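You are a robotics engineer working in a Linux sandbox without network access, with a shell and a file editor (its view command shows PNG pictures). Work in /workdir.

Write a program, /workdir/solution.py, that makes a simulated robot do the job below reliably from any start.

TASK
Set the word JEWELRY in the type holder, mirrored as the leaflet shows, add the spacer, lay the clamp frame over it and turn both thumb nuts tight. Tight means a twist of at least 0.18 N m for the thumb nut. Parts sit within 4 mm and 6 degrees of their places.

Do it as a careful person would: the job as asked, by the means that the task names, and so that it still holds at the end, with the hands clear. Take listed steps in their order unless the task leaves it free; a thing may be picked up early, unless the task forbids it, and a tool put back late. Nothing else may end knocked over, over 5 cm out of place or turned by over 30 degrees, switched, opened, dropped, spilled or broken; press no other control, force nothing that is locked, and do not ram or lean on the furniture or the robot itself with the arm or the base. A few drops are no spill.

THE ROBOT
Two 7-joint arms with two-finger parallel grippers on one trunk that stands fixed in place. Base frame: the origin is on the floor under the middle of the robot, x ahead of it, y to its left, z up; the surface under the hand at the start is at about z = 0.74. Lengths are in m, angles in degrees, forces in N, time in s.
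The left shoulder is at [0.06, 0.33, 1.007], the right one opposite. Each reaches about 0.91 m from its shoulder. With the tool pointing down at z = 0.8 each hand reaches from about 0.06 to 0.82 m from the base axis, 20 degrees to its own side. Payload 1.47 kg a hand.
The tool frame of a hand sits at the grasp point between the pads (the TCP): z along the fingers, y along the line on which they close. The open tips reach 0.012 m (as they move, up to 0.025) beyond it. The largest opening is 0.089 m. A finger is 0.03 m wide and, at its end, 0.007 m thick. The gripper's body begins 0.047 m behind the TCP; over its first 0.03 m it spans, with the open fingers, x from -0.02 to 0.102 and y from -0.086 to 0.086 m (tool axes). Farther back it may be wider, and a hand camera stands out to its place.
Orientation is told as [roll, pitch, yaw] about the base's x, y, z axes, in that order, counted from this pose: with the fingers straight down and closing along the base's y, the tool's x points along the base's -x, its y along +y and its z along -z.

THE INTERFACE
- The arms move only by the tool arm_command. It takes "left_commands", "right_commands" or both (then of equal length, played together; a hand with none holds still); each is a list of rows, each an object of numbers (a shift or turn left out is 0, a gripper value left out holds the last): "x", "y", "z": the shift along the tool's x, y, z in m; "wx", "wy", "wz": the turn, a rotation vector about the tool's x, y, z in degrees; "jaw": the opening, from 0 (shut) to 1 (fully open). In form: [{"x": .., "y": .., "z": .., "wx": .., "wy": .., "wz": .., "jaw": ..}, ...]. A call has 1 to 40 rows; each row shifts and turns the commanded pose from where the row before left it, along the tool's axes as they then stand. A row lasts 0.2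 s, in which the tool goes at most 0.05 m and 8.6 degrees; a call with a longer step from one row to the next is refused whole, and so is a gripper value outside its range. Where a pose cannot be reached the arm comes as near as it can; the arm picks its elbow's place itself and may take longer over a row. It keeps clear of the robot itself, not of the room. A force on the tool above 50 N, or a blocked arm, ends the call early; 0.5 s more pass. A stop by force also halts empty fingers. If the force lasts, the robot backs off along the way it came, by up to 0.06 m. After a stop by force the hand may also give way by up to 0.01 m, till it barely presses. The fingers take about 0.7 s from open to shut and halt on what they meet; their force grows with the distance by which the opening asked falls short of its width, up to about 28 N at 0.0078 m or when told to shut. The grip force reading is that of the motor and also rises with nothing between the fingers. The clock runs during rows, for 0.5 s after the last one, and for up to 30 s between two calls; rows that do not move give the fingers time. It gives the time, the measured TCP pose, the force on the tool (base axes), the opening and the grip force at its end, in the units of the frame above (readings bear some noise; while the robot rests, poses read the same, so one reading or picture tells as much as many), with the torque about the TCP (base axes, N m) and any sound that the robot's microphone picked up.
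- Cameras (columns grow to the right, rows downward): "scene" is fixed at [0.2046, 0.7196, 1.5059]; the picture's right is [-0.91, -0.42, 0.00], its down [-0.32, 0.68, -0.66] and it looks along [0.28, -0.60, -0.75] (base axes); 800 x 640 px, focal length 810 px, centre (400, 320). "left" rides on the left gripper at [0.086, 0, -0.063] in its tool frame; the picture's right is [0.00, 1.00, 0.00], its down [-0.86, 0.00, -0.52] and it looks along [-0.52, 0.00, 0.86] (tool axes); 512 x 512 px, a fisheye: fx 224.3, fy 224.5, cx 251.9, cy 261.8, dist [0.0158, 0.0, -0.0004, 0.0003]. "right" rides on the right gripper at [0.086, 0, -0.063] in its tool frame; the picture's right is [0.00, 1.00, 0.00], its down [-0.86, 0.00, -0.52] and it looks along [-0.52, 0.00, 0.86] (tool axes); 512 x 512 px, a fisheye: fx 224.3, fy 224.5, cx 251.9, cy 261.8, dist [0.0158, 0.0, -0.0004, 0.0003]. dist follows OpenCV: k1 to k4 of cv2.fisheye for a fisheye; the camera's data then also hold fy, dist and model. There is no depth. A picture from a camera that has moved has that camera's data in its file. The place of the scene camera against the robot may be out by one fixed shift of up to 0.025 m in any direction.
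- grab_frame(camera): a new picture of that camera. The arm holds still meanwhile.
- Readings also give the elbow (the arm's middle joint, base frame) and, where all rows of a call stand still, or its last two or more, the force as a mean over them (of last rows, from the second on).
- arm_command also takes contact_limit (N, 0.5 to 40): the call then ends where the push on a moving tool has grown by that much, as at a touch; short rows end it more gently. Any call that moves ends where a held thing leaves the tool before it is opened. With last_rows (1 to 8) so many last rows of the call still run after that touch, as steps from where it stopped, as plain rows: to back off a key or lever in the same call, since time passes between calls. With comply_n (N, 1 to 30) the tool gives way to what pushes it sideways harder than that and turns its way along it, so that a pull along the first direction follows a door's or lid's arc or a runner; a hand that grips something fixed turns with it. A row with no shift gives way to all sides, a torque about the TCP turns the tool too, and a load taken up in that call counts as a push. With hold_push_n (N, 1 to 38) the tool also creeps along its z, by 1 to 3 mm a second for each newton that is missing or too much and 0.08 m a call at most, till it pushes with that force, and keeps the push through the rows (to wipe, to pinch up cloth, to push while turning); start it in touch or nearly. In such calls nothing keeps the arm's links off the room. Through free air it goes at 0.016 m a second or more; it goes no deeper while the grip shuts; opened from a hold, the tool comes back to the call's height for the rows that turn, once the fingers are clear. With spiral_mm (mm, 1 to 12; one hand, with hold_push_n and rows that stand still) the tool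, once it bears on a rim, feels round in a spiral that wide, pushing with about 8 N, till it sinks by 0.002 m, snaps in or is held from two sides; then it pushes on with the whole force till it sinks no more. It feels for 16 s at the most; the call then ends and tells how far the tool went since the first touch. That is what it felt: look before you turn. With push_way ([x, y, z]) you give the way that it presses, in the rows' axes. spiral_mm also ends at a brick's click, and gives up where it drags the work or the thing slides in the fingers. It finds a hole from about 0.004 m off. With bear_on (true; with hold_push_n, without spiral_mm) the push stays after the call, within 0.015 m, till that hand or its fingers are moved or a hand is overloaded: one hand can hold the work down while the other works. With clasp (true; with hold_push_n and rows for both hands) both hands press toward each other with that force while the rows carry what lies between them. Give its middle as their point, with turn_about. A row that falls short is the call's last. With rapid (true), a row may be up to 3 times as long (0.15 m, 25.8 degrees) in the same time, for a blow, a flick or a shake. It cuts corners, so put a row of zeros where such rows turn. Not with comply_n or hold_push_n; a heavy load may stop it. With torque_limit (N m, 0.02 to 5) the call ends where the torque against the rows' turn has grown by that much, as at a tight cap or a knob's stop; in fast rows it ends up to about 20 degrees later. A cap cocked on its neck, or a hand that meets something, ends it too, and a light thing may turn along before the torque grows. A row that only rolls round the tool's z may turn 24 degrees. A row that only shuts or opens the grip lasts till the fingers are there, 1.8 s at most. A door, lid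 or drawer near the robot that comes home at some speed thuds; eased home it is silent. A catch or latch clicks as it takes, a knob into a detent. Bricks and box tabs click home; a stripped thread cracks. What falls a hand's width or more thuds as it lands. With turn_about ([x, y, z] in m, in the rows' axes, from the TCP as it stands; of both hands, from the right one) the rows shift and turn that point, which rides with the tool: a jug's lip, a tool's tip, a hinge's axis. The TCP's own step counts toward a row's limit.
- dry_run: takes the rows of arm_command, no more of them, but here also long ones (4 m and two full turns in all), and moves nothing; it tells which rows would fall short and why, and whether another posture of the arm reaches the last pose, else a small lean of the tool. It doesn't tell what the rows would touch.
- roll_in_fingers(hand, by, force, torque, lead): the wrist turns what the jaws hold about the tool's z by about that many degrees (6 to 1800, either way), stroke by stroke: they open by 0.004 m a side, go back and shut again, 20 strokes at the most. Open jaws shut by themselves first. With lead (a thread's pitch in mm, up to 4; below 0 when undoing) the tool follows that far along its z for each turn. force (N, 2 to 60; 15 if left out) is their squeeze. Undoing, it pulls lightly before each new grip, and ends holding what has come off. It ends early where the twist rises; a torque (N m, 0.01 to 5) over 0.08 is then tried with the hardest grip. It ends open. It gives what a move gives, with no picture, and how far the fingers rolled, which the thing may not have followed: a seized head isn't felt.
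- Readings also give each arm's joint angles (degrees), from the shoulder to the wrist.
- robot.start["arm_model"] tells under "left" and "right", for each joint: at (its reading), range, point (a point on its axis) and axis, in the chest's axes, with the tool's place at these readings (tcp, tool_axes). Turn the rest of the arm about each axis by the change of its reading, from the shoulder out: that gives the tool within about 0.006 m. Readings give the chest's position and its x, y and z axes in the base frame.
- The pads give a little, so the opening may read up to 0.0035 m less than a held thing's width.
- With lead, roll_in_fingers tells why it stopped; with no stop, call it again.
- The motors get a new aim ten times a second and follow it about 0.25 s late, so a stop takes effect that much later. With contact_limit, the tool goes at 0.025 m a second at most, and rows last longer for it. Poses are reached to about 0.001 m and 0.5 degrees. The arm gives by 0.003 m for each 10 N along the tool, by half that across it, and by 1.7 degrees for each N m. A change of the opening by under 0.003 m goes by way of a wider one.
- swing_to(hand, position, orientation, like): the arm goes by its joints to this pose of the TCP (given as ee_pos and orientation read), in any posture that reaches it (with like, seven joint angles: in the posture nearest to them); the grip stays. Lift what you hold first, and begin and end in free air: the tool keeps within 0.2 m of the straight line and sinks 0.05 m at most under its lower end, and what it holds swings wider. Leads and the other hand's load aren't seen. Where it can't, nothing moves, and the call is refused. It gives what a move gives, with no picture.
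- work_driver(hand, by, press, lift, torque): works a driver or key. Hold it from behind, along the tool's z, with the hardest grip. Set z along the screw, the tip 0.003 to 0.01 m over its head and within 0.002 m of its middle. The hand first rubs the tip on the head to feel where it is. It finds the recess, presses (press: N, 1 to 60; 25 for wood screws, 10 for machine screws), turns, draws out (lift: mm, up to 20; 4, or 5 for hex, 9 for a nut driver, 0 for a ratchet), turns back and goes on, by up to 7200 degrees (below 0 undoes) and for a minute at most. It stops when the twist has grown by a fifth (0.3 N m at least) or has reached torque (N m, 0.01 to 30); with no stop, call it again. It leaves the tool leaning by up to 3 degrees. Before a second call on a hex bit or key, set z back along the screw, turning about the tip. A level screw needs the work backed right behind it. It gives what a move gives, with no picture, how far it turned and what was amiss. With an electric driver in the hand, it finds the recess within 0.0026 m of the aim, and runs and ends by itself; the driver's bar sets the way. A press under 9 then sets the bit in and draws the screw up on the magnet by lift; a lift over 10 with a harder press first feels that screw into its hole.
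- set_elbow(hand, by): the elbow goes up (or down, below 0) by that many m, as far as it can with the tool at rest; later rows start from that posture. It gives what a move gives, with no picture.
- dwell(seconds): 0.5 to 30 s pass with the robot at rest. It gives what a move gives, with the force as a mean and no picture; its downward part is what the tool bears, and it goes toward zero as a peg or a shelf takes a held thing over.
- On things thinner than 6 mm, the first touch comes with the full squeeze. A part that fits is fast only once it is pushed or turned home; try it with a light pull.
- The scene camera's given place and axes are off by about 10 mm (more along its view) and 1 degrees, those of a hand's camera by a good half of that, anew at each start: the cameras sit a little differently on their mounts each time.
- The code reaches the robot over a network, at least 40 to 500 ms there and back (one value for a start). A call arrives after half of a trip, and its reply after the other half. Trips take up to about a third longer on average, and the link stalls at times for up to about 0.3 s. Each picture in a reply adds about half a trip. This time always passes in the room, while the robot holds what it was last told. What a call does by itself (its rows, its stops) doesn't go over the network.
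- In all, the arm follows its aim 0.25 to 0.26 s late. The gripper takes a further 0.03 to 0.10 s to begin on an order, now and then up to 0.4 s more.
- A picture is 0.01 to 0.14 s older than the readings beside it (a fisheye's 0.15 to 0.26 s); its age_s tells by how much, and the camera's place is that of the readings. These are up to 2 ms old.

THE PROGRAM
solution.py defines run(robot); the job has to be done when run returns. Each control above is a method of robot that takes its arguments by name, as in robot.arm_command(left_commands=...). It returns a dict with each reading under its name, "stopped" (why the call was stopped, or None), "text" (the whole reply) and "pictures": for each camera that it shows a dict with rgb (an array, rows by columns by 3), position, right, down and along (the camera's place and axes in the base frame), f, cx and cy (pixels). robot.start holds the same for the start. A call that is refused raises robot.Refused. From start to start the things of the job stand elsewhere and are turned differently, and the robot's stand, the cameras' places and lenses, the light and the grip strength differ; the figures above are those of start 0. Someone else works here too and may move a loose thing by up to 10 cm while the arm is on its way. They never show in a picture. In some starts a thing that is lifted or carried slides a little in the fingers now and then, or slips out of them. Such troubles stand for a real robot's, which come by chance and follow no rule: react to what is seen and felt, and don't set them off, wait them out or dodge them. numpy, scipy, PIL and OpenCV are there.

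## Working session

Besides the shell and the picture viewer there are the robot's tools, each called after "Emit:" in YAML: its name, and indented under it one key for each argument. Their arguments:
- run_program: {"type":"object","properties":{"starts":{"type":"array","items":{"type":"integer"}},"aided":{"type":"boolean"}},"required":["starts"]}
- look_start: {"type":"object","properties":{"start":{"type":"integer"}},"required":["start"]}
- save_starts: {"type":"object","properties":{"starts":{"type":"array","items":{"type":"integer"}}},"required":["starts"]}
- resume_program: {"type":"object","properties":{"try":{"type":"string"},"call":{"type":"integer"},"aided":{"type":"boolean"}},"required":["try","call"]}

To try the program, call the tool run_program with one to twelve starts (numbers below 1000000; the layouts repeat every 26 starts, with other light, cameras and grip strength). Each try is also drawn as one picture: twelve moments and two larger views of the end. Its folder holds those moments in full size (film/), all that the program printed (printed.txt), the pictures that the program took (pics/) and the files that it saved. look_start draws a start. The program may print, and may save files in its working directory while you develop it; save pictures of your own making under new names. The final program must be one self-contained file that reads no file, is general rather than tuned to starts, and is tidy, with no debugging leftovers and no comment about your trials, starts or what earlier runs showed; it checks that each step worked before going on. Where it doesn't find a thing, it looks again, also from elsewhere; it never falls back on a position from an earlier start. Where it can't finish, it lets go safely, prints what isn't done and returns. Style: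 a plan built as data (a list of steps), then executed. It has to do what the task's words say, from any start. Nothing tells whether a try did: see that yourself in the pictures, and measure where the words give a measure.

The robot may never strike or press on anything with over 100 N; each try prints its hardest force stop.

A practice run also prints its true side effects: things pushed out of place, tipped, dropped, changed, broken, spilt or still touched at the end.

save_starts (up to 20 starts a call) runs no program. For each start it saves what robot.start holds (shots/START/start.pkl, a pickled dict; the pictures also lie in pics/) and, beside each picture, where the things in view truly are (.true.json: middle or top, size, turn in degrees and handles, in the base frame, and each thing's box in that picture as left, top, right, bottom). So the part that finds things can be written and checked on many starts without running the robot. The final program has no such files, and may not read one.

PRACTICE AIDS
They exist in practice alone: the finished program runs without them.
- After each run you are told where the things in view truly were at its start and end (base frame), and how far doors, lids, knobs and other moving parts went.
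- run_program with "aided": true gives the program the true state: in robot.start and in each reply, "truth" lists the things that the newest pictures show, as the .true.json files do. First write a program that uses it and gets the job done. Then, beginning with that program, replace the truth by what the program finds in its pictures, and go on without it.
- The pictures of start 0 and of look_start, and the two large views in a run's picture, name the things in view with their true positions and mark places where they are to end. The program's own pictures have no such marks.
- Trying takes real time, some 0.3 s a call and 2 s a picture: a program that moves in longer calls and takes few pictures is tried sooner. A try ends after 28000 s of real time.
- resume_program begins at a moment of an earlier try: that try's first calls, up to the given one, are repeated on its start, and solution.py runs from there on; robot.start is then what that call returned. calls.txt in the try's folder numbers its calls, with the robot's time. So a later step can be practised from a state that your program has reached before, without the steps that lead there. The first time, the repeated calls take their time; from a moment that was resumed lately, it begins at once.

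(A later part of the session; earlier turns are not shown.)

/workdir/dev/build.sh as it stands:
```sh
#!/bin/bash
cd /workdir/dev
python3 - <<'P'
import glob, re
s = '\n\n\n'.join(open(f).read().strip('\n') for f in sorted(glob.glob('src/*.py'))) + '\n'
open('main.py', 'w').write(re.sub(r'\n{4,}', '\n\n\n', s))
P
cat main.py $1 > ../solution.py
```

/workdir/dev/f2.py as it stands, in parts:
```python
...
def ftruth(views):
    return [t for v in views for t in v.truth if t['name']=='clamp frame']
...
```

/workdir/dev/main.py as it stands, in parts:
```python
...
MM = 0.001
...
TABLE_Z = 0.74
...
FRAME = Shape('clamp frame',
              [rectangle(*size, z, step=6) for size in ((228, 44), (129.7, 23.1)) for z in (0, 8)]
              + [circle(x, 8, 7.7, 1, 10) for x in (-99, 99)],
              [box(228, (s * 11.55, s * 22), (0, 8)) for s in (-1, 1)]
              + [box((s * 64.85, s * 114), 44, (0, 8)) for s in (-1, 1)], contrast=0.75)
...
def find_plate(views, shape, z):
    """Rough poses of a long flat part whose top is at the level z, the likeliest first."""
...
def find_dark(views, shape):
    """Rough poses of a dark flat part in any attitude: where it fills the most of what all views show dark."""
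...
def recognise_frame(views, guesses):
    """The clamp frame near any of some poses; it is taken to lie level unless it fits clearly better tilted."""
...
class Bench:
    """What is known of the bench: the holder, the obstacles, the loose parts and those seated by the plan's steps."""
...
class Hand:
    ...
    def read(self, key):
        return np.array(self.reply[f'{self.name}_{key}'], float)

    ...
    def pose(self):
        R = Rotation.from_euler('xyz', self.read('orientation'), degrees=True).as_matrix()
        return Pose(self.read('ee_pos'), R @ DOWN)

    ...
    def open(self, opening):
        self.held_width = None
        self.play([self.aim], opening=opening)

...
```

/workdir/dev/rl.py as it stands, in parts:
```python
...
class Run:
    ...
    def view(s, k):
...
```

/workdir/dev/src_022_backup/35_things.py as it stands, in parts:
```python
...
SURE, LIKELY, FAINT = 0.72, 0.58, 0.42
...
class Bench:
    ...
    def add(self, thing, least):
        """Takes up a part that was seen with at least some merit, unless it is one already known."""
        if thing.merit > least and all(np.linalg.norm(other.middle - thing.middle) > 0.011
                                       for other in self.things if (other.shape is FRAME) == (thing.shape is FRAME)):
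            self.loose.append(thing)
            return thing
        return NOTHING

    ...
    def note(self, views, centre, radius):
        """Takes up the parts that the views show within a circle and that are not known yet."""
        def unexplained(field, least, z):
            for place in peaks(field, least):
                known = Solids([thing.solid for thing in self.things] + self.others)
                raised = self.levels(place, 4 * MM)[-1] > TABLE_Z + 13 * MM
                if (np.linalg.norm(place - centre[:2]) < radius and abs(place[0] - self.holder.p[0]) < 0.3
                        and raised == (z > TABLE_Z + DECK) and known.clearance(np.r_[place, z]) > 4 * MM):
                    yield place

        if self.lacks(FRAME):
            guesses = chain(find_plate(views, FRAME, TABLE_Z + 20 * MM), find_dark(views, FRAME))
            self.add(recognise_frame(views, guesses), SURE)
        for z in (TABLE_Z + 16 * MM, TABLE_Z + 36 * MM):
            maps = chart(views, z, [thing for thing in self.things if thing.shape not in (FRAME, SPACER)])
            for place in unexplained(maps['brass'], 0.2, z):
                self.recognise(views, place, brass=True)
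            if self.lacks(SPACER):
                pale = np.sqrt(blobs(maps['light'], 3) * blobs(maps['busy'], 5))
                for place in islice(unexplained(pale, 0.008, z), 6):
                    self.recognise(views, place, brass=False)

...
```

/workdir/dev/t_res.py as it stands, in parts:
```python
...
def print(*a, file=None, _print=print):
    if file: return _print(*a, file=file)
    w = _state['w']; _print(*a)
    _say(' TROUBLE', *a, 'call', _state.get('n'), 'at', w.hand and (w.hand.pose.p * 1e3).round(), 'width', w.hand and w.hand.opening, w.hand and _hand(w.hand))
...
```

```bash
cd /workdir/dev; cat src/50_work.py src/60_plan.py
```

```text
# ---------------------------------------------------------------- the work

SURVEY = [(0.40, 0.36), (0.56, 0.36), (0.72, 0.34), (0.72, 0.11), (0.56, 0.11), (0.40, 0.11)]
SURVEY_SHIFTS = np.array([[0, 0, 0], [0.04, -0.09, -0.02]])
ROUND_THE_HOLDER = [(0.02, 0.02, 10), (0, 0.04, 90), (-0.07, 0.03, 180), (-0.02, -0.02, 270)]
CLOSE_LOOK = [(-0.02, -0.045, TRAVEL_Z), (-0.02, 0.045, TRAVEL_Z)]
WIDE_LOOK = [(-0.04, -0.07, 0.88), (0.07, -0.07, 0.88), (0.07, 0.07, 0.88), (-0.04, 0.07, 0.88)]
CAMERA_NEAR_SIDE = -160
ROW_GAP = 3 * MM
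PROBES = [radius * MM * turn(Z, 360 * k / count)[:, 0]
          for radius, count in ((0, 2), (1.1, 6), (2, 10)) for k in range(count)]
NUT_TORQUE, NUT_TIGHT, THREAD_PITCH = 0.26, 0.21, 1.0


class Worker:
    """Carries out the plan's steps. One hand works at a time; `load` is the part in it, at `hold` in the tool frame."""

    def __init__(self, robot):
        self.hands = [Hand(robot, name) for name in ('left', 'right')]
        self.hand = self.bench = self.load = self.hold = self.grip = None
        self.holder_checked, self.tried = True, []

    # ------------------------------------------------------------ getting about

    def use(self, hand):
        """Makes a hand the working one, in an easy posture, after the other has gone home."""
        if self.hand and (self.hand is not hand or hand.is_contorted):
            self.go_home()
        self.hand = hand

    def go_home(self):
        hand = self.hand
        if hand.is_contorted:
            hand.go(hand.aim.raised(max(SWING_Z - hand.aim.p[2], 0)), 0.04)
        else:
            self.travel(hand.home, FULL_OPENING)
        if hand.is_contorted or hand.elbow_swing > 15:
            hand.swing_home()

    def each_hand(self):
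        for hand in sorted(self.hands, key=lambda hand: hand is not self.hand):
            self.use(hand)
            yield hand

    def hand_costs(self):
        return {hand: 0.5 * (hand is not self.hand) for hand in self.hands}

    def room(self, without=None):
        return Solids([TABLE] + (self.bench.solids(without) if self.bench else []))

    def is_clear(self, poses):
        room, moving = self.room(), [(Pose(), WHOLE_HAND)] + ([(self.hold, self.load.shape.boxes)] if self.load else [])
        return all(room.gap_to(pose @ at, boxes) > 5 * MM for pose in poses for at, boxes in moving)

    def travel(self, goal, opening=None):
        """Goes up, across and down to a goal, higher or nearer to the robot where something is in the way."""
        hand, step = self.hand, 0.025 if self.load else 0.045
        for rise, back in ((0, 0), (0.02, 0), (0.04, 0), (0.04, 0.06), (0.1, 0.12)):
            up, over = (pose.raised(max(TRAVEL_Z + rise - pose.p[2], 0)) for pose in (hand.aim, goal))
            corners = [up, up.moved(-back * X), over.moved(-back * X), over] if back else [up, over]
            across = [pose for a, b in zip(corners, corners[1:]) for pose in hand.path(a, b, step)]
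            ascent, descent = hand.path(hand.aim, up, step), hand.path(over, goal, step / 2)
            if self.is_clear(across) and hand.can_play(ascent + across + descent):
                return hand.follow(ascent + across + descent, opening=opening, open_at=len(ascent))
        raise Trouble(f'the {hand.name} hand finds no way')

    def view_from(self, pose):
        """A picture from a pose, or from as near to it as the arm's length and the leaflet allow."""
        pose = self.hand.within_reach(pose)
        for _ in range(10):
            if self.is_clear([pose]) and self.hand.strain(pose) < np.inf:
                break
            pose = pose.moved(0.015 * unit((self.hand.home.p - pose.p) * [1, 0.3, 0.3]))
        self.travel(pose, FULL_OPENING)
        return self.hand.look()

    # ------------------------------------------------------------ finding things

    def survey(self, shift):
        return [self.view_from(hand.wound(shift + [x, y * hand.side, 0.90], CAMERA_NEAR_SIDE))
                for hand in self.each_hand() for x, y in SURVEY]

    def get_bearings(self):
        """Looks over the bench, and calibrates both cameras on the holder."""
        for hand in self.hands:
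            hand.swing_home()
        for shift in SURVEY_SHIFTS:
            views = self.survey(shift)
            for rough in find_plate(views, HOLDER, TABLE_Z + DECK)[:2]:
                close = [self.view_from(Pose(rough.p + [x, y * hand.side, 0.092], tool_axes(yaw * hand.side)))
                         for hand in self.each_hand() for x, y, yaw in ROUND_THE_HOLDER]
                near = [view for view in views if np.linalg.norm((view.camera.p - rough.p)[:2]) < 0.25]
                holder, share = calibrate(close + near, rough)
                if share > 0.5:
                    self.bench = Bench(views + close, holder)
                    return
                for hand in self.hands:
                    hand.mount = NOMINAL_MOUNT
        raise DeadEnd('the holder is not to be found')

    def look_at(self, place, stations):
        """Views of a place from stations given as (outward, sideways, height), by the hand that is best placed."""
        self.use(min(self.hands, key=lambda hand: np.linalg.norm(place - hand.shoulder) - 0.05 * (hand is self.hand)))
        outward = unit((place - self.hand.shoulder) * [1, 1, 0])
        spots = [place * [1, 1, 0] + out * outward + aside * np.cross(Z, outward) + z * Z for out, aside, z in stations]
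        return [self.view_from(self.hand.wound(spot, CAMERA_NEAR_SIDE)) for spot in spots]

    def look_round(self, place):
        self.bench.refresh(self.look_at(place, WIDE_LOOK), place, 0.14)

    def look_all_over(self, shift):
        self.bench.refresh(self.survey(shift), self.bench.holder.p, BENCH_RADIUS)

    def look_over_holder(self, shape):
        bench = self.bench
        views = self.look_at(bench.holder.p, WIDE_LOOK)
        bench.refresh(views, bench.holder.p, 0.14)
        if shape is not FRAME:
            bench.comb(views, shape)

    def searches(self, shape):
        """Ever wider searches for a part that is missing."""
        return [partial(self.look_over_holder, shape)] + [partial(self.look_all_over, shift) for shift in SURVEY_SHIFTS]

    def inspect(self, thing):
        """Tells anew, from near by, what lies at a part's place and round it. Looks wider if it is gone."""
        bench, place = self.bench, thing.middle
        try:
            views = self.look_at(place, CLOSE_LOOK)
        finally:
            bench.loose.remove(thing)
        if thing.shape is FRAME:
            seen = bench.add(recognise_frame(views, [thing.pose]), SURE)
        else:
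            seen = bench.recognise(views, place, brass=thing.shape is not SPACER, expected=thing)
        bench.refresh(views, place, 0.05, trusted=seen)
        if seen.merit < LIKELY:
            self.look_round(place)
        return seen if seen in bench.loose else NOTHING

    def find(self, shape):
        """A loose part of the shape, or a toppled letter that may be it, as it has just been seen from near by."""
        def promise(thing):
            return (thing.merit + thing.may_be(shape) + (thing.shape is shape) - toppling(thing.pose.R) / 4
                    + self.bench.on_holder(thing.middle) / 2)

        for look in [lambda: None] + self.searches(shape):
            look()
            inspected = []
            while len(inspected) < 8:
                left = [thing for thing in self.bench.loose
                        if thing not in inspected and (thing.may_be(shape) or thing.merit < SURE)]
                if not left:
                    break
                inspected.append(self.inspect(max(left, key=promise)))
                if inspected[-1].may_be(shape):
                    return inspected[-1]
        raise DeadEnd(f'no {shape.name} is to be found')

    def check_holder(self, towards):
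        """Looks along the holder, from over a point of it. Seated parts that are not in their places become loose."""
        bench, hand = self.bench, self.hand
        stations = [Pose(bench.holder([0.6 * towards, 0, TRAVEL_Z - TABLE_Z]) - 0.055 * R[:, 0], R)
                    for R in (tool_axes(bench.holder.yaw + spin) for spin in (0, 180))]
        view = self.view_from(min(stations, key=lambda pose: hand.strain(hand.within_reach(pose))
                                  + abs(hand.winding(pose) - hand.winding(hand.aim)) / 100))
        if not bench.track_holder([view], [bench.holder]):
            views = self.look_at(bench.holder.p, WIDE_LOOK)
            guesses = [pose.spun(spin) for pose in find_plate(views, HOLDER, TABLE_Z + DECK) for spin in (-1.5, 0, 1.5)]
            if not bench.track_holder(views, [bench.holder] + guesses):
                raise Trouble('the holder is not to be seen')
            view = self.look_at(bench.holder.p, CLOSE_LOOK[:1])[0]
        self.holder_checked = True
        amiss = [step for step, thing in bench.seated.items() if bench.shows_seated(view, thing) is False]
        if amiss and all(step.shape is not NUT for step in bench.seated):
            self.sort_out(amiss, view)

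    def sort_out(self, amiss, view):
        """Takes a second look at seated parts that seem amiss, as something may merely lie on top of them.

        Else the frame has to come off again, or, without it, the row from the first such part on.
        """
        bench = self.bench
        views = [view] + self.look_at(bench.seated[amiss[0]].middle, CLOSE_LOOK)
        amiss = [step for step in amiss if not any(bench.shows_seated(other, bench.seated[step]) for other in views)]
        for step, brass in product(amiss, (True, False)):
            if brass or bench.lacks(SPACER):
                bench.recognise(views, bench.seated[step].middle, brass, LIKELY)
        if amiss and not any(bench.on_holder(thing.middle) for thing in bench.loose):
            steps = list(bench.seated)
            first = -1 if steps[-1].shape is FRAME else steps.index(amiss[0])
            bench.loose += [bench.seated.pop(step) for step in steps[first:]]

    # ------------------------------------------------------------ taking up and putting down

    @property
    def load_pose(self):
        return self.hand.pose @ self.hold

    def tool_for(self, pose):
        return pose @ self.hold.inv()

    def choose(self, thing, options):
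        return cheapest_move(options, self.room(thing), self.tried)

    def pick(self, thing, move):
        self.tried.append(move)
        self.use(move.hand)
        hand, grip = move.hand, move.grip
        self.travel(grip.clear_of(thing.pose @ grip.pose), grip.opening)
        pose, share = fit(self.bench.screen([hand.look()], thing.middle, thing), thing.shape, thing.pose, RESTING)
        if share < FAINT * thing.shape.contrast or np.linalg.norm(pose(thing.shape.middle) - thing.middle) > 4 * MM:
            raise Trouble(f'the {thing.shape.name} is no longer where it was')
        thing.pose = pose
        tool = thing.pose @ grip.pose
        hand.settle(grip.clear_of(tool))
        if hand.feel(tool.p - hand.aim.p, 4, step=3 * MM) or not hand.shut_on(grip.width):
            hand.open(grip.opening)
            hand.go(grip.clear_of(tool))
            raise Trouble(f'the fingers did not get hold of the {thing.shape.name}')
        self.bench.loose.remove(thing)
        self.load, self.grip = thing, grip
        self.hold = grip.pose.inv().moved((tool.p - hand.pose.p) @ tool.R * [1, 0, 1])
        if hand.feel(0.02 * Z, 10, step=4 * MM):
            self.release()
            raise Trouble(f'the {thing.shape.name} is stuck')

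    def check_hold(self):
        """Looks how far the part has slid down between the pads."""
        views, pose, slides = [self.hand.look()], self.load_pose, np.arange(0, 14, 1.5) * MM
        seen = best(judge(views, self.load.shape, pose.raised(-slide), IN_FINGERS) for slide in slides)
        self.hold = self.hand.pose.inv() @ seen.pose

    def carry_over(self, goal):
        tool = self.tool_for(goal)
        self.travel(tool.raised(max(TRAVEL_Z - tool.p[2], 0.035)))

    def lower(self, goal):
        """Lets the part down till it bears; returns how far it then is above the goal."""
        if not self.hand.feel(Z * ((goal @ self.grip.pose).p[2] - 5 * MM - self.hand.pose.p[2]), 3):
            raise Trouble(f'nothing bears the {self.load.shape.name} where it is to go')
        return self.load_pose.p[2] - goal.p[2]

    def release(self):
        """Lets go and draws back. The part counts as loose till it has been seated."""
        thing, hand = self.load, self.hand
        thing.pose, self.load = self.load_pose, None
        self.bench.loose.append(thing)
        hand.open(max(self.grip.opening, hand.opening + 4 * MM))
        hand.go(self.grip.clear_of(hand.aim))
        return thing

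    def spots_for(self, thing):
        if thing.shape is FRAME:
            return self.bench.frame_rests
        return self.bench.free_spots(thing, [hand.shoulder for hand in self.hands])

    def put_down(self, goal):
        self.carry_over(goal)
        self.hand.go(self.tool_for(goal.raised(0.02)))
        self.hand.feel(-0.04 * Z, 3, step=1.5 * MM)
        self.release()

    def restage(self, things):
        """Moves the first of some parts that can be gripped to a free spot. If none can, the first one is dragged."""
        for thing in things:
            move = self.choose(thing, staging_moves(self.hand_costs(), thing, self.spots_for(thing)))
            if move:
                self.pick(thing, move)
                return self.put_down(move.goal)
        self.drag(things[0])

    def drag(self, thing):
        """Puts the shut fingers on a part and draws it a little way toward free room."""
        move = self.choose(thing, dragging_moves(self.hand_costs(), thing, self.bench.fixtures()))
        if not move:
            raise DeadEnd(f'no hand can get at the {thing.shape.name}')
        self.tried.append(move)
        self.use(move.hand)
        hand, tool = move.hand, move.start @ move.grip.pose
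        self.travel(tool.raised(0.01), 0)
        self.holder_checked = False
        hand.feel(Z * (TABLE_Z + tip_length(0) + 2 * MM - hand.aim.p[2]), 2, step=2 * MM)
        hand.press(6, move.goal.p - move.start.p)
        hand.go(hand.aim.raised(0.03))
        self.bench.loose.remove(thing)
        self.look_round(thing.middle)

    def with_neighbours(self, thing):
        """A part, and then the job's other small loose parts that may be in the fingers' way, the nearest first."""
        needed = {step.shape for step in PLAN} - {FRAME}
        reach = {other: Solids([thing.solid]).clearance(other.middle) for other in self.bench.loose
                 if other is not thing and other.shape in needed}
        return [thing] + [other for other in sorted(reach, key=reach.get) if reach[other] < 0.045]

    def recover(self):
        """Empties the hand after a mishap: a part still held is put down, and one that fell is looked for."""
        hand, thing = self.hand, self.load
        if thing and hand.held_width:
            grip, room = copy(self.grip), self.room()
            grip.pose = self.hold.inv()
            ways = put_downs(hand, thing.shape, grip, self.spots_for(thing))
            goal = next((pose for _, pose in ways if grip.leeway(self.tool_for(pose), room) > 0), None)
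            if goal is None:
                raise DeadEnd(f'there is no place for the {thing.shape.name}')
            self.put_down(goal)
        elif thing:
            self.load, self.holder_checked = None, False
            hand.open(self.grip.opening)
            behind, known = (thing.middle - hand.pose.p) * [1, 1, 0], list(self.bench.loose)
            place = hand.pose.p + unit(behind) * min(np.linalg.norm(behind), 0.05)
            for look in [partial(self.look_round, place)] + self.searches(thing.shape)[:2]:
                look()
                if any(other.may_be(thing.shape) and other not in known for other in self.bench.loose):
                    break
        if not self.holder_checked:
            self.check_holder(0)

    def withdraw(self):
        """Sets down straight below whatever is still held, and takes the hand clear."""
        if self.load and self.hand.held_width:
            self.hand.feel(-0.15 * Z, 3, step=2 * MM)
            self.release()
        self.load = None
        self.use(None)

    # ------------------------------------------------------------ seating the parts

    def hover(self, goal, height):
        self.hand.settle(self.tool_for(goal.raised(height)), 0.5 * MM)

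    def sink(self, goal, slack):
        """Lets the part down into its place, with a light push if it is held up; tells whether it went in."""
        if self.lower(goal) > slack:
            self.hand.press(6)
        return self.load_pose.p[2] - goal.p[2] <= slack

    def push_home(self):
        """Slides the held block along the row till it bears on its neighbour or on the pocket's end."""
        self.hand.feel(self.bench.holder.R[:, 0] * (ROW_GAP + 3.5 * MM), 3.5, step=0.6 * MM)

    def set_letter(self, goal):
        beside = goal.moved(-ROW_GAP * self.bench.holder.R[:, 0])
        self.hover(beside, 0.011)
        if not self.sink(beside, 3.5 * MM):
            return False
        self.hand.go(self.hand.aim.raised(0.5 * MM))
        self.push_home()
        return True

    def set_spacer(self, goal):
        self.hover(goal.moved(-ROW_GAP * self.bench.holder.R[:, 0]), 0.011)
        self.push_home()
        return self.sink(goal, 3.5 * MM)

    def lay_frame(self, goal):
        self.hover(goal, 0.021)
        return self.sink(goal, 5 * MM)

    def screw_on(self, goal):
        """Sets the nut on its stud and, if it holds against a light pull, rolls it down tight."""
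        hand = self.hand
        self.hover(goal, 0.011)
        self.lower(goal)
        if not hand.feel(3 * MM * Z, 2.5, step=0.6 * MM):
            return False
        twists = []
        while max(twists, default=0) < NUT_TORQUE and sum(twist >= NUT_TIGHT for twist in twists) < 3:
            if len(twists) == 8:
                raise DeadEnd('the thumb nut does not come tight')
            twists.append(hand.roll(NUT_TORQUE, THREAD_PITCH))
            if self.load_pose.p[2] < goal.p[2] - 1 * MM:
                hand.go(hand.aim.raised(goal.p[2] - self.load_pose.p[2]))
        return True

    def seat(self, step, goal):
        """Takes the held part to its place. Where it does not go in at once, it is tried a little to each side."""
        self.carry_over(goal)
        self.check_hold()
        self.holder_checked = False
        if not any(step.action(self, goal.moved(offset)) for offset in PROBES[:step.probes]):
            raise Trouble(f'the {step.shape.name} does not go in')
        self.bench.loose.remove(self.release())
        self.bench.seated[step] = Thing(step.shape, self.bench.holder @ Pose(step.place), 1.0)
        self.tried = []
        self.check_holder(step.place[0])

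    def perform(self, step):
        """Does a step, or else one thing that has to come before it."""
        if self.bench is None:
            self.get_bearings()
        bench = self.bench
        strays = [thing for thing in bench.loose if bench.on_holder(thing.middle) and thing.shape is not step.shape]
        if strays:
            seen = self.inspect(max(strays, key=lambda thing: thing.middle @ (3 * Z - bench.holder.R[:, 0])))
            self.holder_checked = False
            if seen.shape not in (None, step.shape) and bench.on_holder(seen.middle):
                self.restage(self.with_neighbours(seen))
            return
        thing, goal = self.find(step.shape), bench.holder @ Pose(step.place)
        options = direct_moves(self.hand_costs(), thing, goal.raised(step.drop))
        move = thing.shape is step.shape and self.choose(thing, options)
        if not move:
            return self.restage(self.with_neighbours(thing))
        self.pick(thing, move)
        self.seat(step, move.goal.raised(-step.drop))


# ---------------------------------------------------------------- the plan

Step = namedtuple('Step', 'text shape place action probes drop', defaults=[8, 0.0])
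WORD = 'JEWELRY'


def row_steps():
    """The type reads from right to left: the first letter goes to the pocket's right end, the spacer to its left."""
    end = POCKET_END
    for number, shape in enumerate([LETTERS[letter] for letter in WORD] + [SPACER], 1):
        yield Step(f'set the {shape.name} at place {number}', shape, (end - shape.width / 2, 0, POCKET_FLOOR),
                   Worker.set_spacer if shape is SPACER else Worker.set_letter)
        end -= shape.width


PLAN = [
    *row_steps(),
    Step('lay the clamp frame over the type', FRAME, (0, 0, 21.6 * MM), Worker.lay_frame, 18, 4 * MM),
    Step('tighten the right thumb nut', NUT, (STUD, 0, 30 * MM), Worker.screw_on, 18),
    Step('tighten the left thumb nut', NUT, (-STUD, 0, 30 * MM), Worker.screw_on, 18),
]
SPARE_ATTEMPTS = 50


def run(robot):
    worker = Worker(robot)

    def left_to_do():
        return [step for step in PLAN if not worker.bench or step not in worker.bench.seated]

    for _ in range(len(PLAN) + SPARE_ATTEMPTS):
        try:
            worker.recover()
            if not left_to_do():
                break
            worker.perform(left_to_do()[0])
        except DeadEnd as trouble:
            print(f'Giving up: {trouble}.')
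            break
        except (Trouble, robot.Refused) as trouble:
            print(f'Trying again: {trouble}.')
    try:
        worker.withdraw()
    except (Trouble, robot.Refused) as trouble:
        print(f'The hand could not withdraw: {trouble}.')
    for step in left_to_do():
        print(f'Not done: {step.text}.')
```

```bash
cd /workdir/dev; cat src/40_hand.py src/45_moves.py; cat f11.py f6.py f8.py o1.py rl.py
```

```text
# ---------------------------------------------------------------- the hands

ARM_LENGTH = 0.640
TRAVEL_Z, SWING_Z = 0.835, 0.94


def lean_and_yaw(R):
    axis = np.cross(Z, -R[:, 2])
    lean = unit(axis) * np.arctan2(np.linalg.norm(axis), -R[2, 2])
    return lean, heading((Rotation.from_rotvec(-lean).as_matrix() @ R @ DOWN)[:, 0])


def tool_axes(yaw, lean=(0, 0, 0)):
    return Rotation.from_rotvec(lean).as_matrix() @ turn(Z, yaw) @ DOWN


def as_rows(poses):
    """The rows of arm_command that lead from the first pose through the others."""
    steps = [a.inv() @ b for a, b in zip(poses, poses[1:])]
    return [dict(zip(('x', 'y', 'z', 'wx', 'wy', 'wz'), np.r_[step.p, np.degrees(rotvec(step.R))].tolist()))
            for step in steps]


class Trouble(Exception):
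    """An attempt at a step did not work out."""


class DeadEnd(Trouble):
    """Another attempt would not help."""


class Hand:
    """One arm with its gripper and camera. `aim` is the pose that the rows have led to."""

    def __init__(self, robot, name):
        self.robot, self.name = robot, name
        self.side = 1 if name == 'left' else -1
        self.shoulder = np.array([0.06, 0.33 * self.side, 1.007])
        self.home = Pose([0.42, 0.46 * self.side, 0.98], tool_axes(90 * self.side))
        self.reply = robot.start
        self.aim = self.pose
        self.mount = NOMINAL_MOUNT
        self.rested, self.held_width = True, None

    def read(self, key):
        return np.array(self.reply[f'{self.name}_{key}'], float)

    @property
    def pose(self):
        R = Rotation.from_euler('xyz', self.read('orientation'), degrees=True).as_matrix()
        return Pose(self.read('ee_pos'), R @ DOWN)

    @property
    def opening(self):
        return float(self.read('width'))

    @property
    def elbow_swing(self):
        return abs(self.read('joint angles')[2])

    @property
    def is_contorted(self):
        """Whether the elbow has swung far aside or the wrist has turned over."""
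        return self.elbow_swing > 35 or abs(self.read('joint angles')[4]) > 80

    def bearing(self, p):
        return heading(p - self.shoulder)

    def winding(self, pose):
        """About the angle of the last joint: zero with the camera on the side away from the shoulder."""
        return self.side * (lean_and_yaw(pose.R)[1] - self.bearing(pose.p)) % 360 - 180

    def wound(self, p, winding, lean=(0, 0, 0)):
        return Pose(p, tool_axes(self.bearing(p) + self.side * (winding + 180), lean))

    def stretch(self, pose):
        wrist = pose.p - 0.2468 * pose.R[:, 2] - self.shoulder
        along = wrist @ pose.R[:, 2]
        return np.hypot(along, np.linalg.norm(wrist - along * pose.R[:, 2]) - 0.076)

    def strain(self, pose):
        """How awkward a pose is for the arm; infinite where it is out of the question."""
        outward = unit((pose.p - self.shoulder) * [1, 1, 0])
        out, aside = pose.R[:, 2] @ outward, abs(pose.R[:, 2] @ np.cross(Z, outward))
        stretch, winding = self.stretch(pose), self.winding(pose)
        if not (0.18 < stretch < ARM_LENGTH and -168 < winding < 155 and out > -0.45 and aside < 0.65
                and pitch_suits(pose.R)):
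            return np.inf
        return (40 * max(stretch - 0.6, (0.27 - stretch) / 2, 0) + max(winding - 80, -winding - 140, 0) / 50
                + abs(out) + 2 * aside + 2 * max(-out, 0))

    def within_reach(self, pose):
        """The pose, with the tool leaning outward as far as the arm's length calls for."""
        axis = np.cross(unit((pose.p - self.shoulder) * [1, 1, 0]), Z)
        for lean in range(0, 40, 2):
            leaning = Pose(pose.p, turn(axis, lean) @ pose.R)
            if self.stretch(leaning) < ARM_LENGTH - 0.01:
                break
        return leaning

    def path(self, start, goal, step=0.045):
        """Poses along the straight way to the goal, turning the way round that the last joint allows."""
        (lean0, yaw0), (lean1, yaw1) = lean_and_yaw(start.R), lean_and_yaw(goal.R)
        swivel = wrap(yaw1 - yaw0)
        if abs(swivel) > 5 or np.linalg.norm(goal.p - start.p) > 0.05:
            swivel = (self.side * (self.winding(goal) - self.winding(start))
                      + self.bearing(goal.p) - self.bearing(start.p))
        angle = abs(swivel) + np.degrees(np.linalg.norm(lean1 - lean0))
        count = int(max(np.linalg.norm(goal.p - start.p) / step, angle / 8.0)) + 1
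        return [Pose(start.p + s * (goal.p - start.p), tool_axes(yaw0 + s * swivel, lean0 + s * (lean1 - lean0)))
                for s in np.arange(1, count + 1) / count]

    def can_play(self, poses):
        few = poses[::-(len(poses) // 40 + 1)][::-1]
        reply = self.robot.dry_run(**{f'{self.name}_commands': as_rows([self.aim] + few)})
        return f'{self.name} hand would fall short' not in reply

    def play(self, poses, opening=None, open_at=0, rest=0, **options):
        """Runs through the poses; returns why the motion was stopped, or None."""
        poses = poses + poses[-1:] * rest
        rows = as_rows([self.aim] + poses)
        if opening is not None:
            rows[open_at]['jaw'] = float(np.clip(opening / FULL_OPENING, 0, 1))
        for first in range(0, len(rows), 40):
            self.reply = self.robot.arm_command(**{f'{self.name}_commands': rows[first:first + 40]}, **options)
            stopped = self.reply['stopped']
            self.aim = self.pose if stopped else poses[first:first + 40][-1]
            self.rested = rest >= 2 and not stopped
            if self.held_width and (self.opening < self.held_width - 6 * MM or 'left the tool' in (stopped or '')):
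                self.held_width = None
                raise Trouble('the part has slipped out of the fingers')
            if stopped:
                return stopped
        return None

    def follow(self, poses, **options):
        """Runs through poses in free air, and ends at rest."""
        stopped = self.play(poses, rest=2, **options)
        if stopped:
            raise Trouble(stopped)
        self.aim = self.aim.moved(*0.7 * self.aim.to(self.pose).reshape(2, 3))

    def go(self, goal, step=0.01):
        self.follow(self.path(self.aim, goal, step))

    def settle(self, goal, tolerance=0.7 * MM):
        """Goes to a goal near by, and again till it is there within the tolerance."""
        for _ in range(3):
            self.go(goal)
            error = goal.to(self.pose)
            if max(np.linalg.norm(error[:2]), 0.1 * np.linalg.norm(error[3:])) < tolerance:
                return

    def feel(self, shift, force, step=1 * MM):
        """Moves slowly by the shift till something is touched; tells whether it was."""
        return bool(self.play(self.path(self.aim, self.aim.moved(shift), step), contact_limit=force))

    def press(self, force, shift=np.zeros(3)):
        """Pushes along the tool, and keeps the push while going slowly by the shift."""
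        self.play([self.aim] * 3 + self.path(self.aim, self.aim.moved(shift), 1.25 * MM), hold_push_n=force)
        self.aim = self.pose

    def open(self, opening):
        self.held_width = None
        self.play([self.aim], opening=opening)

    def shut_on(self, width):
        """Shuts the fingers; tells whether they hold something of about this width."""
        self.open(0)
        if abs(self.opening - width) < 3 * MM:
            self.held_width = self.opening
        return bool(self.held_width)

    def swing_home(self):
        """Goes home by the joints, which also brings the elbow back up."""
        angles = Rotation.from_matrix(self.home.R @ DOWN).as_euler('xyz', degrees=True)
        self.reply = self.robot.swing_to(
            hand=self.name, position=self.home.p.tolist(), orientation=angles.tolist(),
            like=[-self.side * self.bearing(self.home.p), 15, 0, 100, 0, 70, self.winding(self.home)])
        self.aim, self.rested = self.pose, False

    def roll(self, torque, lead):
        """Screws down what the fingers hold, for a minute or so, and ends open; returns the twist met, in N m."""
        self.reply = self.robot.roll_in_fingers(hand=self.name, by=1800, torque=torque, lead=lead)
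        self.aim, self.rested, self.held_width = self.pose, False, None
        stopped = self.reply['stopped'] or ''
        if 'nothing' in stopped:
            raise Trouble('the part has got away from the fingers')
        slipping = re.search(r'about ([\d.]+) N m', stopped)
        return torque if 'torque asked' in stopped else float(slipping[1]) if slipping else 0.0

    def look(self):
        if not self.rested:
            self.reply, self.rested = self.robot.dwell(seconds=0.5), True
        return View(self.robot.grab_frame(camera=self.name)['pictures'][self.name], self)


# ---------------------------------------------------------------- choosing a hand and a grip

Move = namedtuple('Move', 'hand grip start goal')


def cheapest_move(options, room, tried):
    """The cheapest of the options (cost, move) that both the arm and the room allow, or None.

    A move costs more where the fingers come down close to something, and where it repeats one of the tried moves.
    """
    def repeats(move):
        return sum(3 * (move.start @ move.grip.pose).is_like(old.start @ old.grip.pose)
                   + (move.goal @ move.grip.pose).is_like(old.goal @ old.grip.pose)
                   for old in tried if old.hand is move.hand)

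    chosen, least, leeways = None, np.inf, {}
    for cost, move in sorted(((cost + repeats(move), move) for cost, move in options), key=itemgetter(0)):
        if cost >= least:
            break
        hand, grip = move.hand, move.grip
        start, end = move.start @ grip.pose, move.goal @ grip.pose
        if grip not in leeways:
            leeways[grip] = grip.leeway(start, room)
        cost += 1.5 * max(2 - leeways[grip] / MM, 0)
        if (leeways[grip] > 0 and cost < least and hand.strain(start) + hand.strain(end) < np.inf
                and grip.leeway(end, room) > 0):
            chosen, least = move, cost
    return chosen


def direct_moves(hands, thing, goal):
    """Options that take a part to a pose at once; `hands` gives each hand's extra cost."""
    spins = [0] if thing.shape.face is not None else thing.shape.spins
    for hand, grips, end in product(hands, final_grips(thing.shape), [goal.spun(spin) for spin in spins]):
        cost = hands[hand] + hand.strain(thing.pose @ grips[0].pose) + hand.strain(end @ grips[0].pose)
        yield from ((cost + grip.cost, Move(hand, grip, thing.pose, end)) for grip in grips if cost < np.inf)


def put_downs(hand, shape, grip, spots):
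    """Ways (cost, pose) to put a held part down, the cheapest first.

    The frame goes onto its rest. A small part goes onto a free spot: upright, else lying with its top to the robot.
    """
    ways = []
    if shape is FRAME:
        ways = [(0, rest.spun(spin)) for rest in spots for spin in shape.spins]
    else:
        for (rank, spot), pitch, winding in product(enumerate(spots), range(-30, 61, 15), range(-150, 151, 50)):
            R = hand.wound(np.r_[spot, 0], winding).R @ turn(Y, pitch) @ grip.pose.R.T
            askew = abs((Pose(R=R).tilt + 45) % 90 - 45)
            if askew < 16:
                cost = rank / 2 + askew / 5 + 8 * toppling(R) + 2 * R[:2, 2] @ unit(spot - hand.shoulder[:2])
                ways.append((cost, shape.resting(R, spot, TABLE_Z)))
    ways = [(cost + hand.strain(pose @ grip.pose), pose) for cost, pose in ways]
    return sorted((way for way in ways if way[0] < np.inf), key=lambda way: way[0])


def staging_moves(hands, thing, spots):
    """Options that put a part down where, and as, it is easier to take."""
    for grips, hand in product(loose_grips(thing), hands):
        cost = hands[hand] + hand.strain(thing.pose @ grips[0].pose)
        if cost < np.inf:
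            ways = put_downs(hand, thing.shape, grips[0], spots)
            for grip, (extra, pose) in product(grips, {round(way[1].tilt / 15): way for way in ways[::-1]}.values()):
                yield cost + extra + grip.cost, Move(hand, grip, thing.pose, pose)



def dragging_moves(hands, thing, fixtures):
    """Options that draw a part aside with the shut fingers on top of it: the more room it gets, the cheaper."""
    points, room = thing.pose(thing.shape.points), Solids(fixtures)
    for hand, yaw, side in product(hands, range(0, 360, 15), (-1, 1)):
        R = tool_axes(yaw)
        shift = side * R[:, 1] * thing.shape.size[1]
        tips = np.r_[(thing.middle + 4 * MM * unit(shift))[:2], points[:, 2].max()]
        grip = Grip(thing.shape, thing.pose.inv()(tips), thing.pose.R.T @ R, 0, 0, 0)
        spare = room.gaps((points + shift) * [1, 1, 0] + TABLE_Z * Z).min(0)
        cost = hands[hand] + hand.strain(thing.pose @ grip.pose) - np.minimum(spare, 0.04).mean() / MM
        yield cost, Move(hand, grip, thing.pose, thing.pose.moved(shift))

from o4 import *
from f2 import ftruth
import main
r=Run('023_start16'); ks=[k for k,l in enumerate(r.log) if 863<l['t']<895]; print(ks)
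ims=[]
for k in (ks[0],ks[4]):
    views=[r.view(i) for i in range(k,k+4)]; c=np.array(ftruth(views)[0]['centre']); d=main.darkness; main.darkness=lambda *a:1
    for src,gs in (('plate',find_plate(views,FRAME,TABLE_Z+20*MM)),('dark',find_dark(views,FRAME))):
      for g in gs:
        t=recognise_frame(views,[g]); print(src,((g(FRAME.middle)-c)*1e3).round(),round(g.yaw),round(g.tilt),'->',((t.middle-c)*1e3).round(1),round(t.pose.tilt),'m%.2f d%.2f'%(t.merit,d(views,t.pose(FRAME.points))))
    main.darkness=d
    if k==ks[0]: ims=[v.image.astype(np.uint8)[:400,40:470].copy() for v in views]+[np.dstack([v.dark*255]*3).astype(np.uint8)[:400,40:470].copy() for v in views]
sheet(ims,4)
from o4 import *
from f2 import ftruth
for name,k in (('019_start22',105),('019_start23',115),('019_start24',176)):
    r=Run(name); views=[r.view(i) for i in range(k,k+4)]; c=np.array(ftruth(views)[0]['centre'])
    t0=time.time(); t=recognise_frame(views,find_dark(views,FRAME)); print(name,t.shape and ((t.middle-c)*1e3).round(1),t.merit,t.shape and t.pose.tilt,'%.1fs'%(time.time()-t0))
    views=[r.view(i) for i in range(k+4,k+16)]; print([v.l['tag'][-1] for v in views][::4])
    t0=time.time(); t=recognise_frame(views,find_dark(views,FRAME)); print(name,t.shape and ((t.middle-c)*1e3).round(1),t.merit,t.shape and t.pose.tilt,'%.1fs'%(time.time()-t0))
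for name,k in (('019_start16',81),('019_start21',86)):
    r=Run(name); w,v=worker(r,k); views=[r.view(i) for i in range(k,k+4)]; n=len(w.bench.loose); t0=time.time()
    w.bench.comb(views,SPACER); print(name,[(t.shape.name,t.middle*1e3,t.merit,t.pose.tilt) for t in w.bench.loose[n:]],'%.1fs'%(time.time()-t0))
from o4 import *
from f2 import ftruth
import os, main
def rep(tag,views,guesses):
    T=ftruth(views)
    if not T: return
    c=np.array(T[0]['centre']); out=[]; d=main.darkness; main.darkness=lambda *a:1
    for g in guesses:
        t=recognise_frame(views,[g])
        if t.shape: out.append((np.linalg.norm(t.middle-c)<0.004,t.merit,d(views,t.pose(FRAME.points)),t.pose.tilt))
    main.darkness=d
    print(tag,'true',['m%.2f d%.2f t%d'%o[1:] for o in out if o[0]],'false',['m%.2f d%.2f'%o[1:3] for o in out if not o[0] and o[1]>0.5],flush=True)
for d in sys.argv[1:]:
    r=Run(d); n=[k for k,l in enumerate(r.log) if l['holder']][0]
    views=[r.view(k) for k in range(n)]
    rep(d+' survey',views,list(find_dark(views,FRAME)))
    for k,l in enumerate(r.log):
        if l['step'] and 'frame' in l['step'] and l['tag'][-1:]==['pick']:
            views=[r.view(k-2),r.view(k-1)]; rep('    close',views,[t.pose for t in r.view(k).loose if t.shape is FRAME])
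"""Bench from the survey views of logged runs against truth."""
from rl import *
import main
calls=[0]; _a=main.askew
def a(*x): calls[0]+=1; return _a(*x)
main.askew=a
for name in sys.argv[1:]:
    r=Run(name); n=[k for k,l in enumerate(r.log) if l['holder']][0]
    views=[r.view(k) for k in range(n)]; t0=time.time(); calls[0]=0
    b=Bench(views,r.view(n).holder)
    truth={}
    for v in views:
        for t in v.truth: truth[(t['name'],tuple(np.round(t['centre'],2)))]=t
    out=[]
    for t in truth.values():
        nm=t['name'].replace(' type','').lower()
        if nm in [s.lower() for s in SHAPES]:
            m=min(b.loose,key=lambda x:np.linalg.norm(x.middle-t['centre'])); d=np.linalg.norm(m.middle-t['centre'])*1e3
            if d>2.5 or m.shape.name.lower()!=nm or m.merit<SURE-.06 or t['tilt']>3: out.append('%s t%d->%s m%.2f d%.1f t%d'%(nm,t['tilt'],m.shape.name,m.merit,d,m.pose.tilt))
    print(name,'n',len(b.loose),'%.0fs'%(time.time()-t0),'askew',calls[0],out,flush=True)
import pickle, types, glob, sys, time
from main import *
from cam import sheet, crop
np.set_printoptions(precision=2, suppress=True, linewidth=200)
SHAPES = {s.name: s for s in [*LETTERS.values(), SPACER, NUT, FRAME]}
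class Run:
    def __init__(s, name):
        s.dir = f'/workdir/runs/{name}'; s.log = pickle.load(open(s.dir + '/views.pkl', 'rb'))
        s.pics = [p for p in sorted(glob.glob(s.dir + '/pics/*.png'), key=lambda p: int(p.split('/')[-1].split('_')[0])) if not p.split('/')[-1].startswith('000')]
        assert len(s.pics) == len(s.log), (len(s.pics), len(s.log))
    def view(s, k):
        l = s.log[k]; h = Hand(types.SimpleNamespace(start=l['last']), l['hand'])
        h.mount = Pose(*[m for m in s.log if m['hand'] == l['hand']][-1]['mount'])
        v = View(dict(l['pic'], rgb=cv2.imread(s.pics[k])[..., ::-1]), h); v.l = l; v.k = k; v.truth = l['truth']
        v.holder = l['holder'] and Pose(*l['holder'])
        v.seated = [Thing(SHAPES[n], Pose(*p), 1) for n, p in l['seated'] or []]
        v.loose = [Thing(SHAPES[n], Pose(*p), m) for n, p, m in l['loose'] or []]
        v.load = l['load'] and Thing(SHAPES[l['load'][0]], h.pose @ Pose(*l['load'][1]), 1)
        return v
    def tagged(s, tag): return [s.view(k) for k, l in enumerate(s.log) if tag in l['tag']]
def show(v, edges, at, r, z):
    uv = v.project(np.array(at, float)); im = crop(v.image.astype(np.uint8), uv, r, z)
    if edges is not None and len(edges):
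        for q in (v.project(edges[:, :3]) - uv + r) * z: cv2.circle(im, (int(round(q[0])), int(round(q[1]))), 0 if z < 2 else 1, (255, 0, 0), -1)
    cv2.putText(im, str(v.k), (3, 14), 0, 0.5, (255, 255, 0))
    return im
```

```bash
cd /workdir/dev; export OMP_NUM_THREADS=1; cat > f12.py <<'E'
from o4 import *
from f2 import ftruth
import main
r=Run('023_start16'); ks=[k for k,l in enumerate(r.log) if 863<l['t']<895]; print(ks)
for k in (ks[0],ks[4]):
    views=[r.view(i) for i in range(k,k+4)]; c=np.array(ftruth(views)[0]['centre'])
    for z in (8,20,30,40,47):
      t0=time.time(); gs=find_plate(views,FRAME,TABLE_Z+z*MM); t1=time.time()-t0
      t=recognise_frame(views,gs); print(k,z,'%.1fs %.1fs'%(t1,time.time()-t0-t1),[tuple(((g(FRAME.middle)-c)*1e3).round()) for g in gs[:2]],t.shape and (((t.middle-c)*1e3).round(1),round(t.pose.tilt),round(t.merit,2)))
E
python3 f12.py
```

```text
[46, 47, 48, 49, 50, 51, 52, 53]
46 8 0.5s 0.5s [(np.float64(52.0), np.float64(177.0), np.float64(-39.0)), (np.float64(4.0), np.float64(175.0), np.float64(-39.0))] (array([-14.7,   4.2, -34.7]), 0, np.float64(0.47))
46 20 0.4s 0.5s [(np.float64(48.0), np.float64(167.0), np.float64(-27.0)), (np.float64(-28.0), np.float64(5.0), np.float64(-27.0))] (array([-17.9,   4.1, -23.7]), 0, np.float64(0.43))
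46 30 0.4s 0.4s [(np.float64(46.0), np.float64(161.0), np.float64(-17.0)), (np.float64(2.0), np.float64(-3.0), np.float64(-17.0))] (array([ 0.3,  1.5, -8.6]), 0, np.float64(0.52))
46 40 0.4s 0.4s [(np.float64(2.0), np.float64(1.0), np.float64(-7.0)), (np.float64(42.0), np.float64(157.0), np.float64(-7.0))] (array([ 0.4, -0.3,  0.4]), 0, np.float64(1.13))
46 47 0.5s 0.4s [(np.float64(0.0), np.float64(-1.0), np.float64(0.0)), (np.float64(38.0), np.float64(151.0), np.float64(0.0))] (array([ 0.4, -0.3,  0.4]), 0, np.float64(1.13))
50 8 0.4s 0.5s [(np.float64(50.0), np.float64(177.0), np.float64(-39.0)), (np.float64(4.0), np.float64(175.0), np.float64(-39.0))] None
50 20 0.4s 0.5s [(np.float64(48.0), np.float64(171.0), np.float64(-27.0)), (np.float64(-28.0), np.float64(3.0), np.float64(-27.0))] (array([-17.8,   6.8, -22. ]), 0, np.float64(0.44))
50 30 0.4s 0.4s [(np.float64(46.0), np.float64(165.0), np.float64(-17.0)), (np.float64(2.0), np.float64(-7.0), np.float64(-17.0))] (array([ 1.4, -2.1, -8.3]), 0, np.float64(0.45))
50 40 0.4s 0.4s [(np.float64(2.0), np.float64(-1.0), np.float64(-7.0)), (np.float64(6.0), np.float64(537.0), np.float64(-7.0))] (array([ 0.3, -0.2,  0.6]), 0, np.float64(1.12))
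50 47 0.4s 0.4s [(np.float64(0.0), np.float64(-1.0), np.float64(0.0)), (np.float64(-14.0), np.float64(515.0), np.float64(0.0))] (array([ 0.3, -0.2,  0.6]), 0, np.float64(1.12))
```

```bash
cd /workdir/dev; export OMP_NUM_THREADS=1; python3 - <<'E'
import re
p='src/35_things.py'; s=open(p).read()
old="""            guesses = chain(find_plate(views, FRAME, TABLE_Z + 20 * MM), find_dark(views, FRAME))
            self.add(recognise_frame(views, guesses), SURE)
"""
new="""            level = [find_plate(views, FRAME, TABLE_Z + top * MM) for top in (8, 20, 32, 44)]
            self.add(recognise_frame(views, chain(*level, find_dark(views, FRAME))), SURE)
"""
assert s.count(old)==1; open(p,'w').write(s.replace(old,new))
p='src/60_plan.py'; s=open(p).read()
old="""        except (Trouble, robot.Refused) as trouble:
            print(f'Trying again"""
new="""        except (Trouble, robot.Refused, ValueError) as trouble:
            print(f'Trying again"""
assert s.count(old)==1; open(p,'w').write(s.replace(old,new))
E
./build.sh; ls ../runs | tr '\n' ' '; nproc; (timeout 560 python3 o1.py 019_start16 019_start21 019_start22 019_start23 > /tmp/o1a.txt &  timeout 560 python3 o1.py 019_start24 013_start17 013_start6 > /tmp/o1b.txt; wait); cat /tmp/o1a.txt /tmp/o1b.txt
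```

```text
003_start6 004_start0 005_start0 006_start18 006_start6 006_start7 007_start0 008_start0 008_start10 008_start17 008_start18 008_start20 008_start3 008_start6 008_start7 009_start0 009_start5 010_start1 010_start10 010_start3 010_start6 011_start1 012_start1 013_start10 013_start17 013_start18 013_start2 013_start20 013_start3 013_start6 013_start7 014_start11 014_start4 014_start8 014_start9 015_start12 015_start13 015_start14 015_start15 016_start8 017_start8 018_start11 019_start16 019_start19 019_start21 019_start22 019_start23 019_start24 020_start24 021_start17 022_start25 022_start26 022_start27 022_start32 023_start16 024_start6 1
019_start16 n 14 45s askew 5 []
019_start21 n 13 42s askew 4 []
019_start22 n 13 48s askew 5 []
019_start23 n 13 50s askew 5 []
019_start24 n 14 48s askew 5 []
013_start17 n 13 55s askew 9 ['letter y t19->letter Y m0.79 d0.8 t18']
013_start6 n 13 57s askew 7 ['letter l t90->letter L m0.83 d0.7 t90']
```

```bash
cd /workdir/dev; export OMP_NUM_THREADS=1; cat > o5.py <<'E'
from rl import *
for name in sys.argv[1:]:
    r=Run(name); n=[k for k,l in enumerate(r.log) if l['holder']][0]
    views=[r.view(k) for k in range(n)]
    b=Bench(views,r.view(n).holder)
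    print(name,[(t.shape.name[-6:],round(t.merit,2)) for t in b.loose], [(t.shape.name,(t.middle*1e3).round()) for t in b.loose if t.merit<SURE or t.shape is FRAME]); print('   logged',len(r.view(n).loose))
E
python3 o5.py 019_start16 019_start24; python3 f6.py; cp -r src src_025_backup; cmp main.py ../solution.py && echo clean
```

```text
019_start16 [(' frame', np.float64(1.13)), ('mb nut', np.float64(0.8)), ('mb nut', np.float64(0.87)), ('tter P', np.float64(0.81)), ('tter F', np.float64(0.83)), ('tter Y', np.float64(0.81)), ('tter E', np.float64(0.76)), ('tter L', np.float64(0.83)), ('tter W', np.float64(0.83)), ('tter R', np.float64(0.84)), ('tter E', np.float64(0.87)), ('tter J', np.float64(0.83)), ('spacer', np.float64(0.89)), ('spacer', np.float64(0.62))] [('clamp frame', array([ 675., -288.,  756.])), ('spacer', array([ 746., -232.,  750.]))]
   logged 14
019_start24 [(' frame', np.float64(1.12)), ('mb nut', np.float64(0.84)), ('mb nut', np.float64(0.88)), ('tter F', np.float64(0.83)), ('tter P', np.float64(0.82)), ('tter W', np.float64(0.85)), ('tter Y', np.float64(0.86)), ('tter E', np.float64(0.81)), ('tter L', np.float64(0.86)), ('tter J', np.float64(0.85)), ('tter E', np.float64(0.8)), ('tter R', np.float64(0.85)), ('spacer', np.float64(0.99)), ('spacer', np.float64(0.63))] [('clamp frame', array([ 518., -341.,  756.])), ('spacer', array([ 601., -368.,  763.]))]
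   logged 14
019_start22 [-0.  -0.2  0. ] 1.0526984083667061 0.0 3.4s
['check_holder', 'look_at', 'look_at']
019_start22 [0. 0. 0.] 1.0629398108706336 0.0 6.2s
019_start23 [-0.1 -0.1  0.2] 0.9751671616438465 15.658994378699381 3.3s
['survey', 'survey', 'survey']
019_start23 [-0.2 -0.2  0.3] 0.9617744540609245 15.393743613634651 6.3s
019_start24 [-0.4 -0.5  0.8] 1.0063569674430692 44.88235532812915 3.5s
['check_holder', 'look_at', 'look_at']
019_start24 [  0.7 -14.4  -5.9] 0.7054734696040964 43.24879103279274 7.2s
019_start16 [('spacer', array([584.73,  46.34, 789.55]), np.float64(0.9341252491668388), np.float64(1.2074182697257333e-06))] 35.4s
019_start21 [('spacer', array([535.33,  45.42, 789.55]), np.float64(0.8326162894308846), np.float64(8.537736462515939e-07))] 33.2s
clean
```

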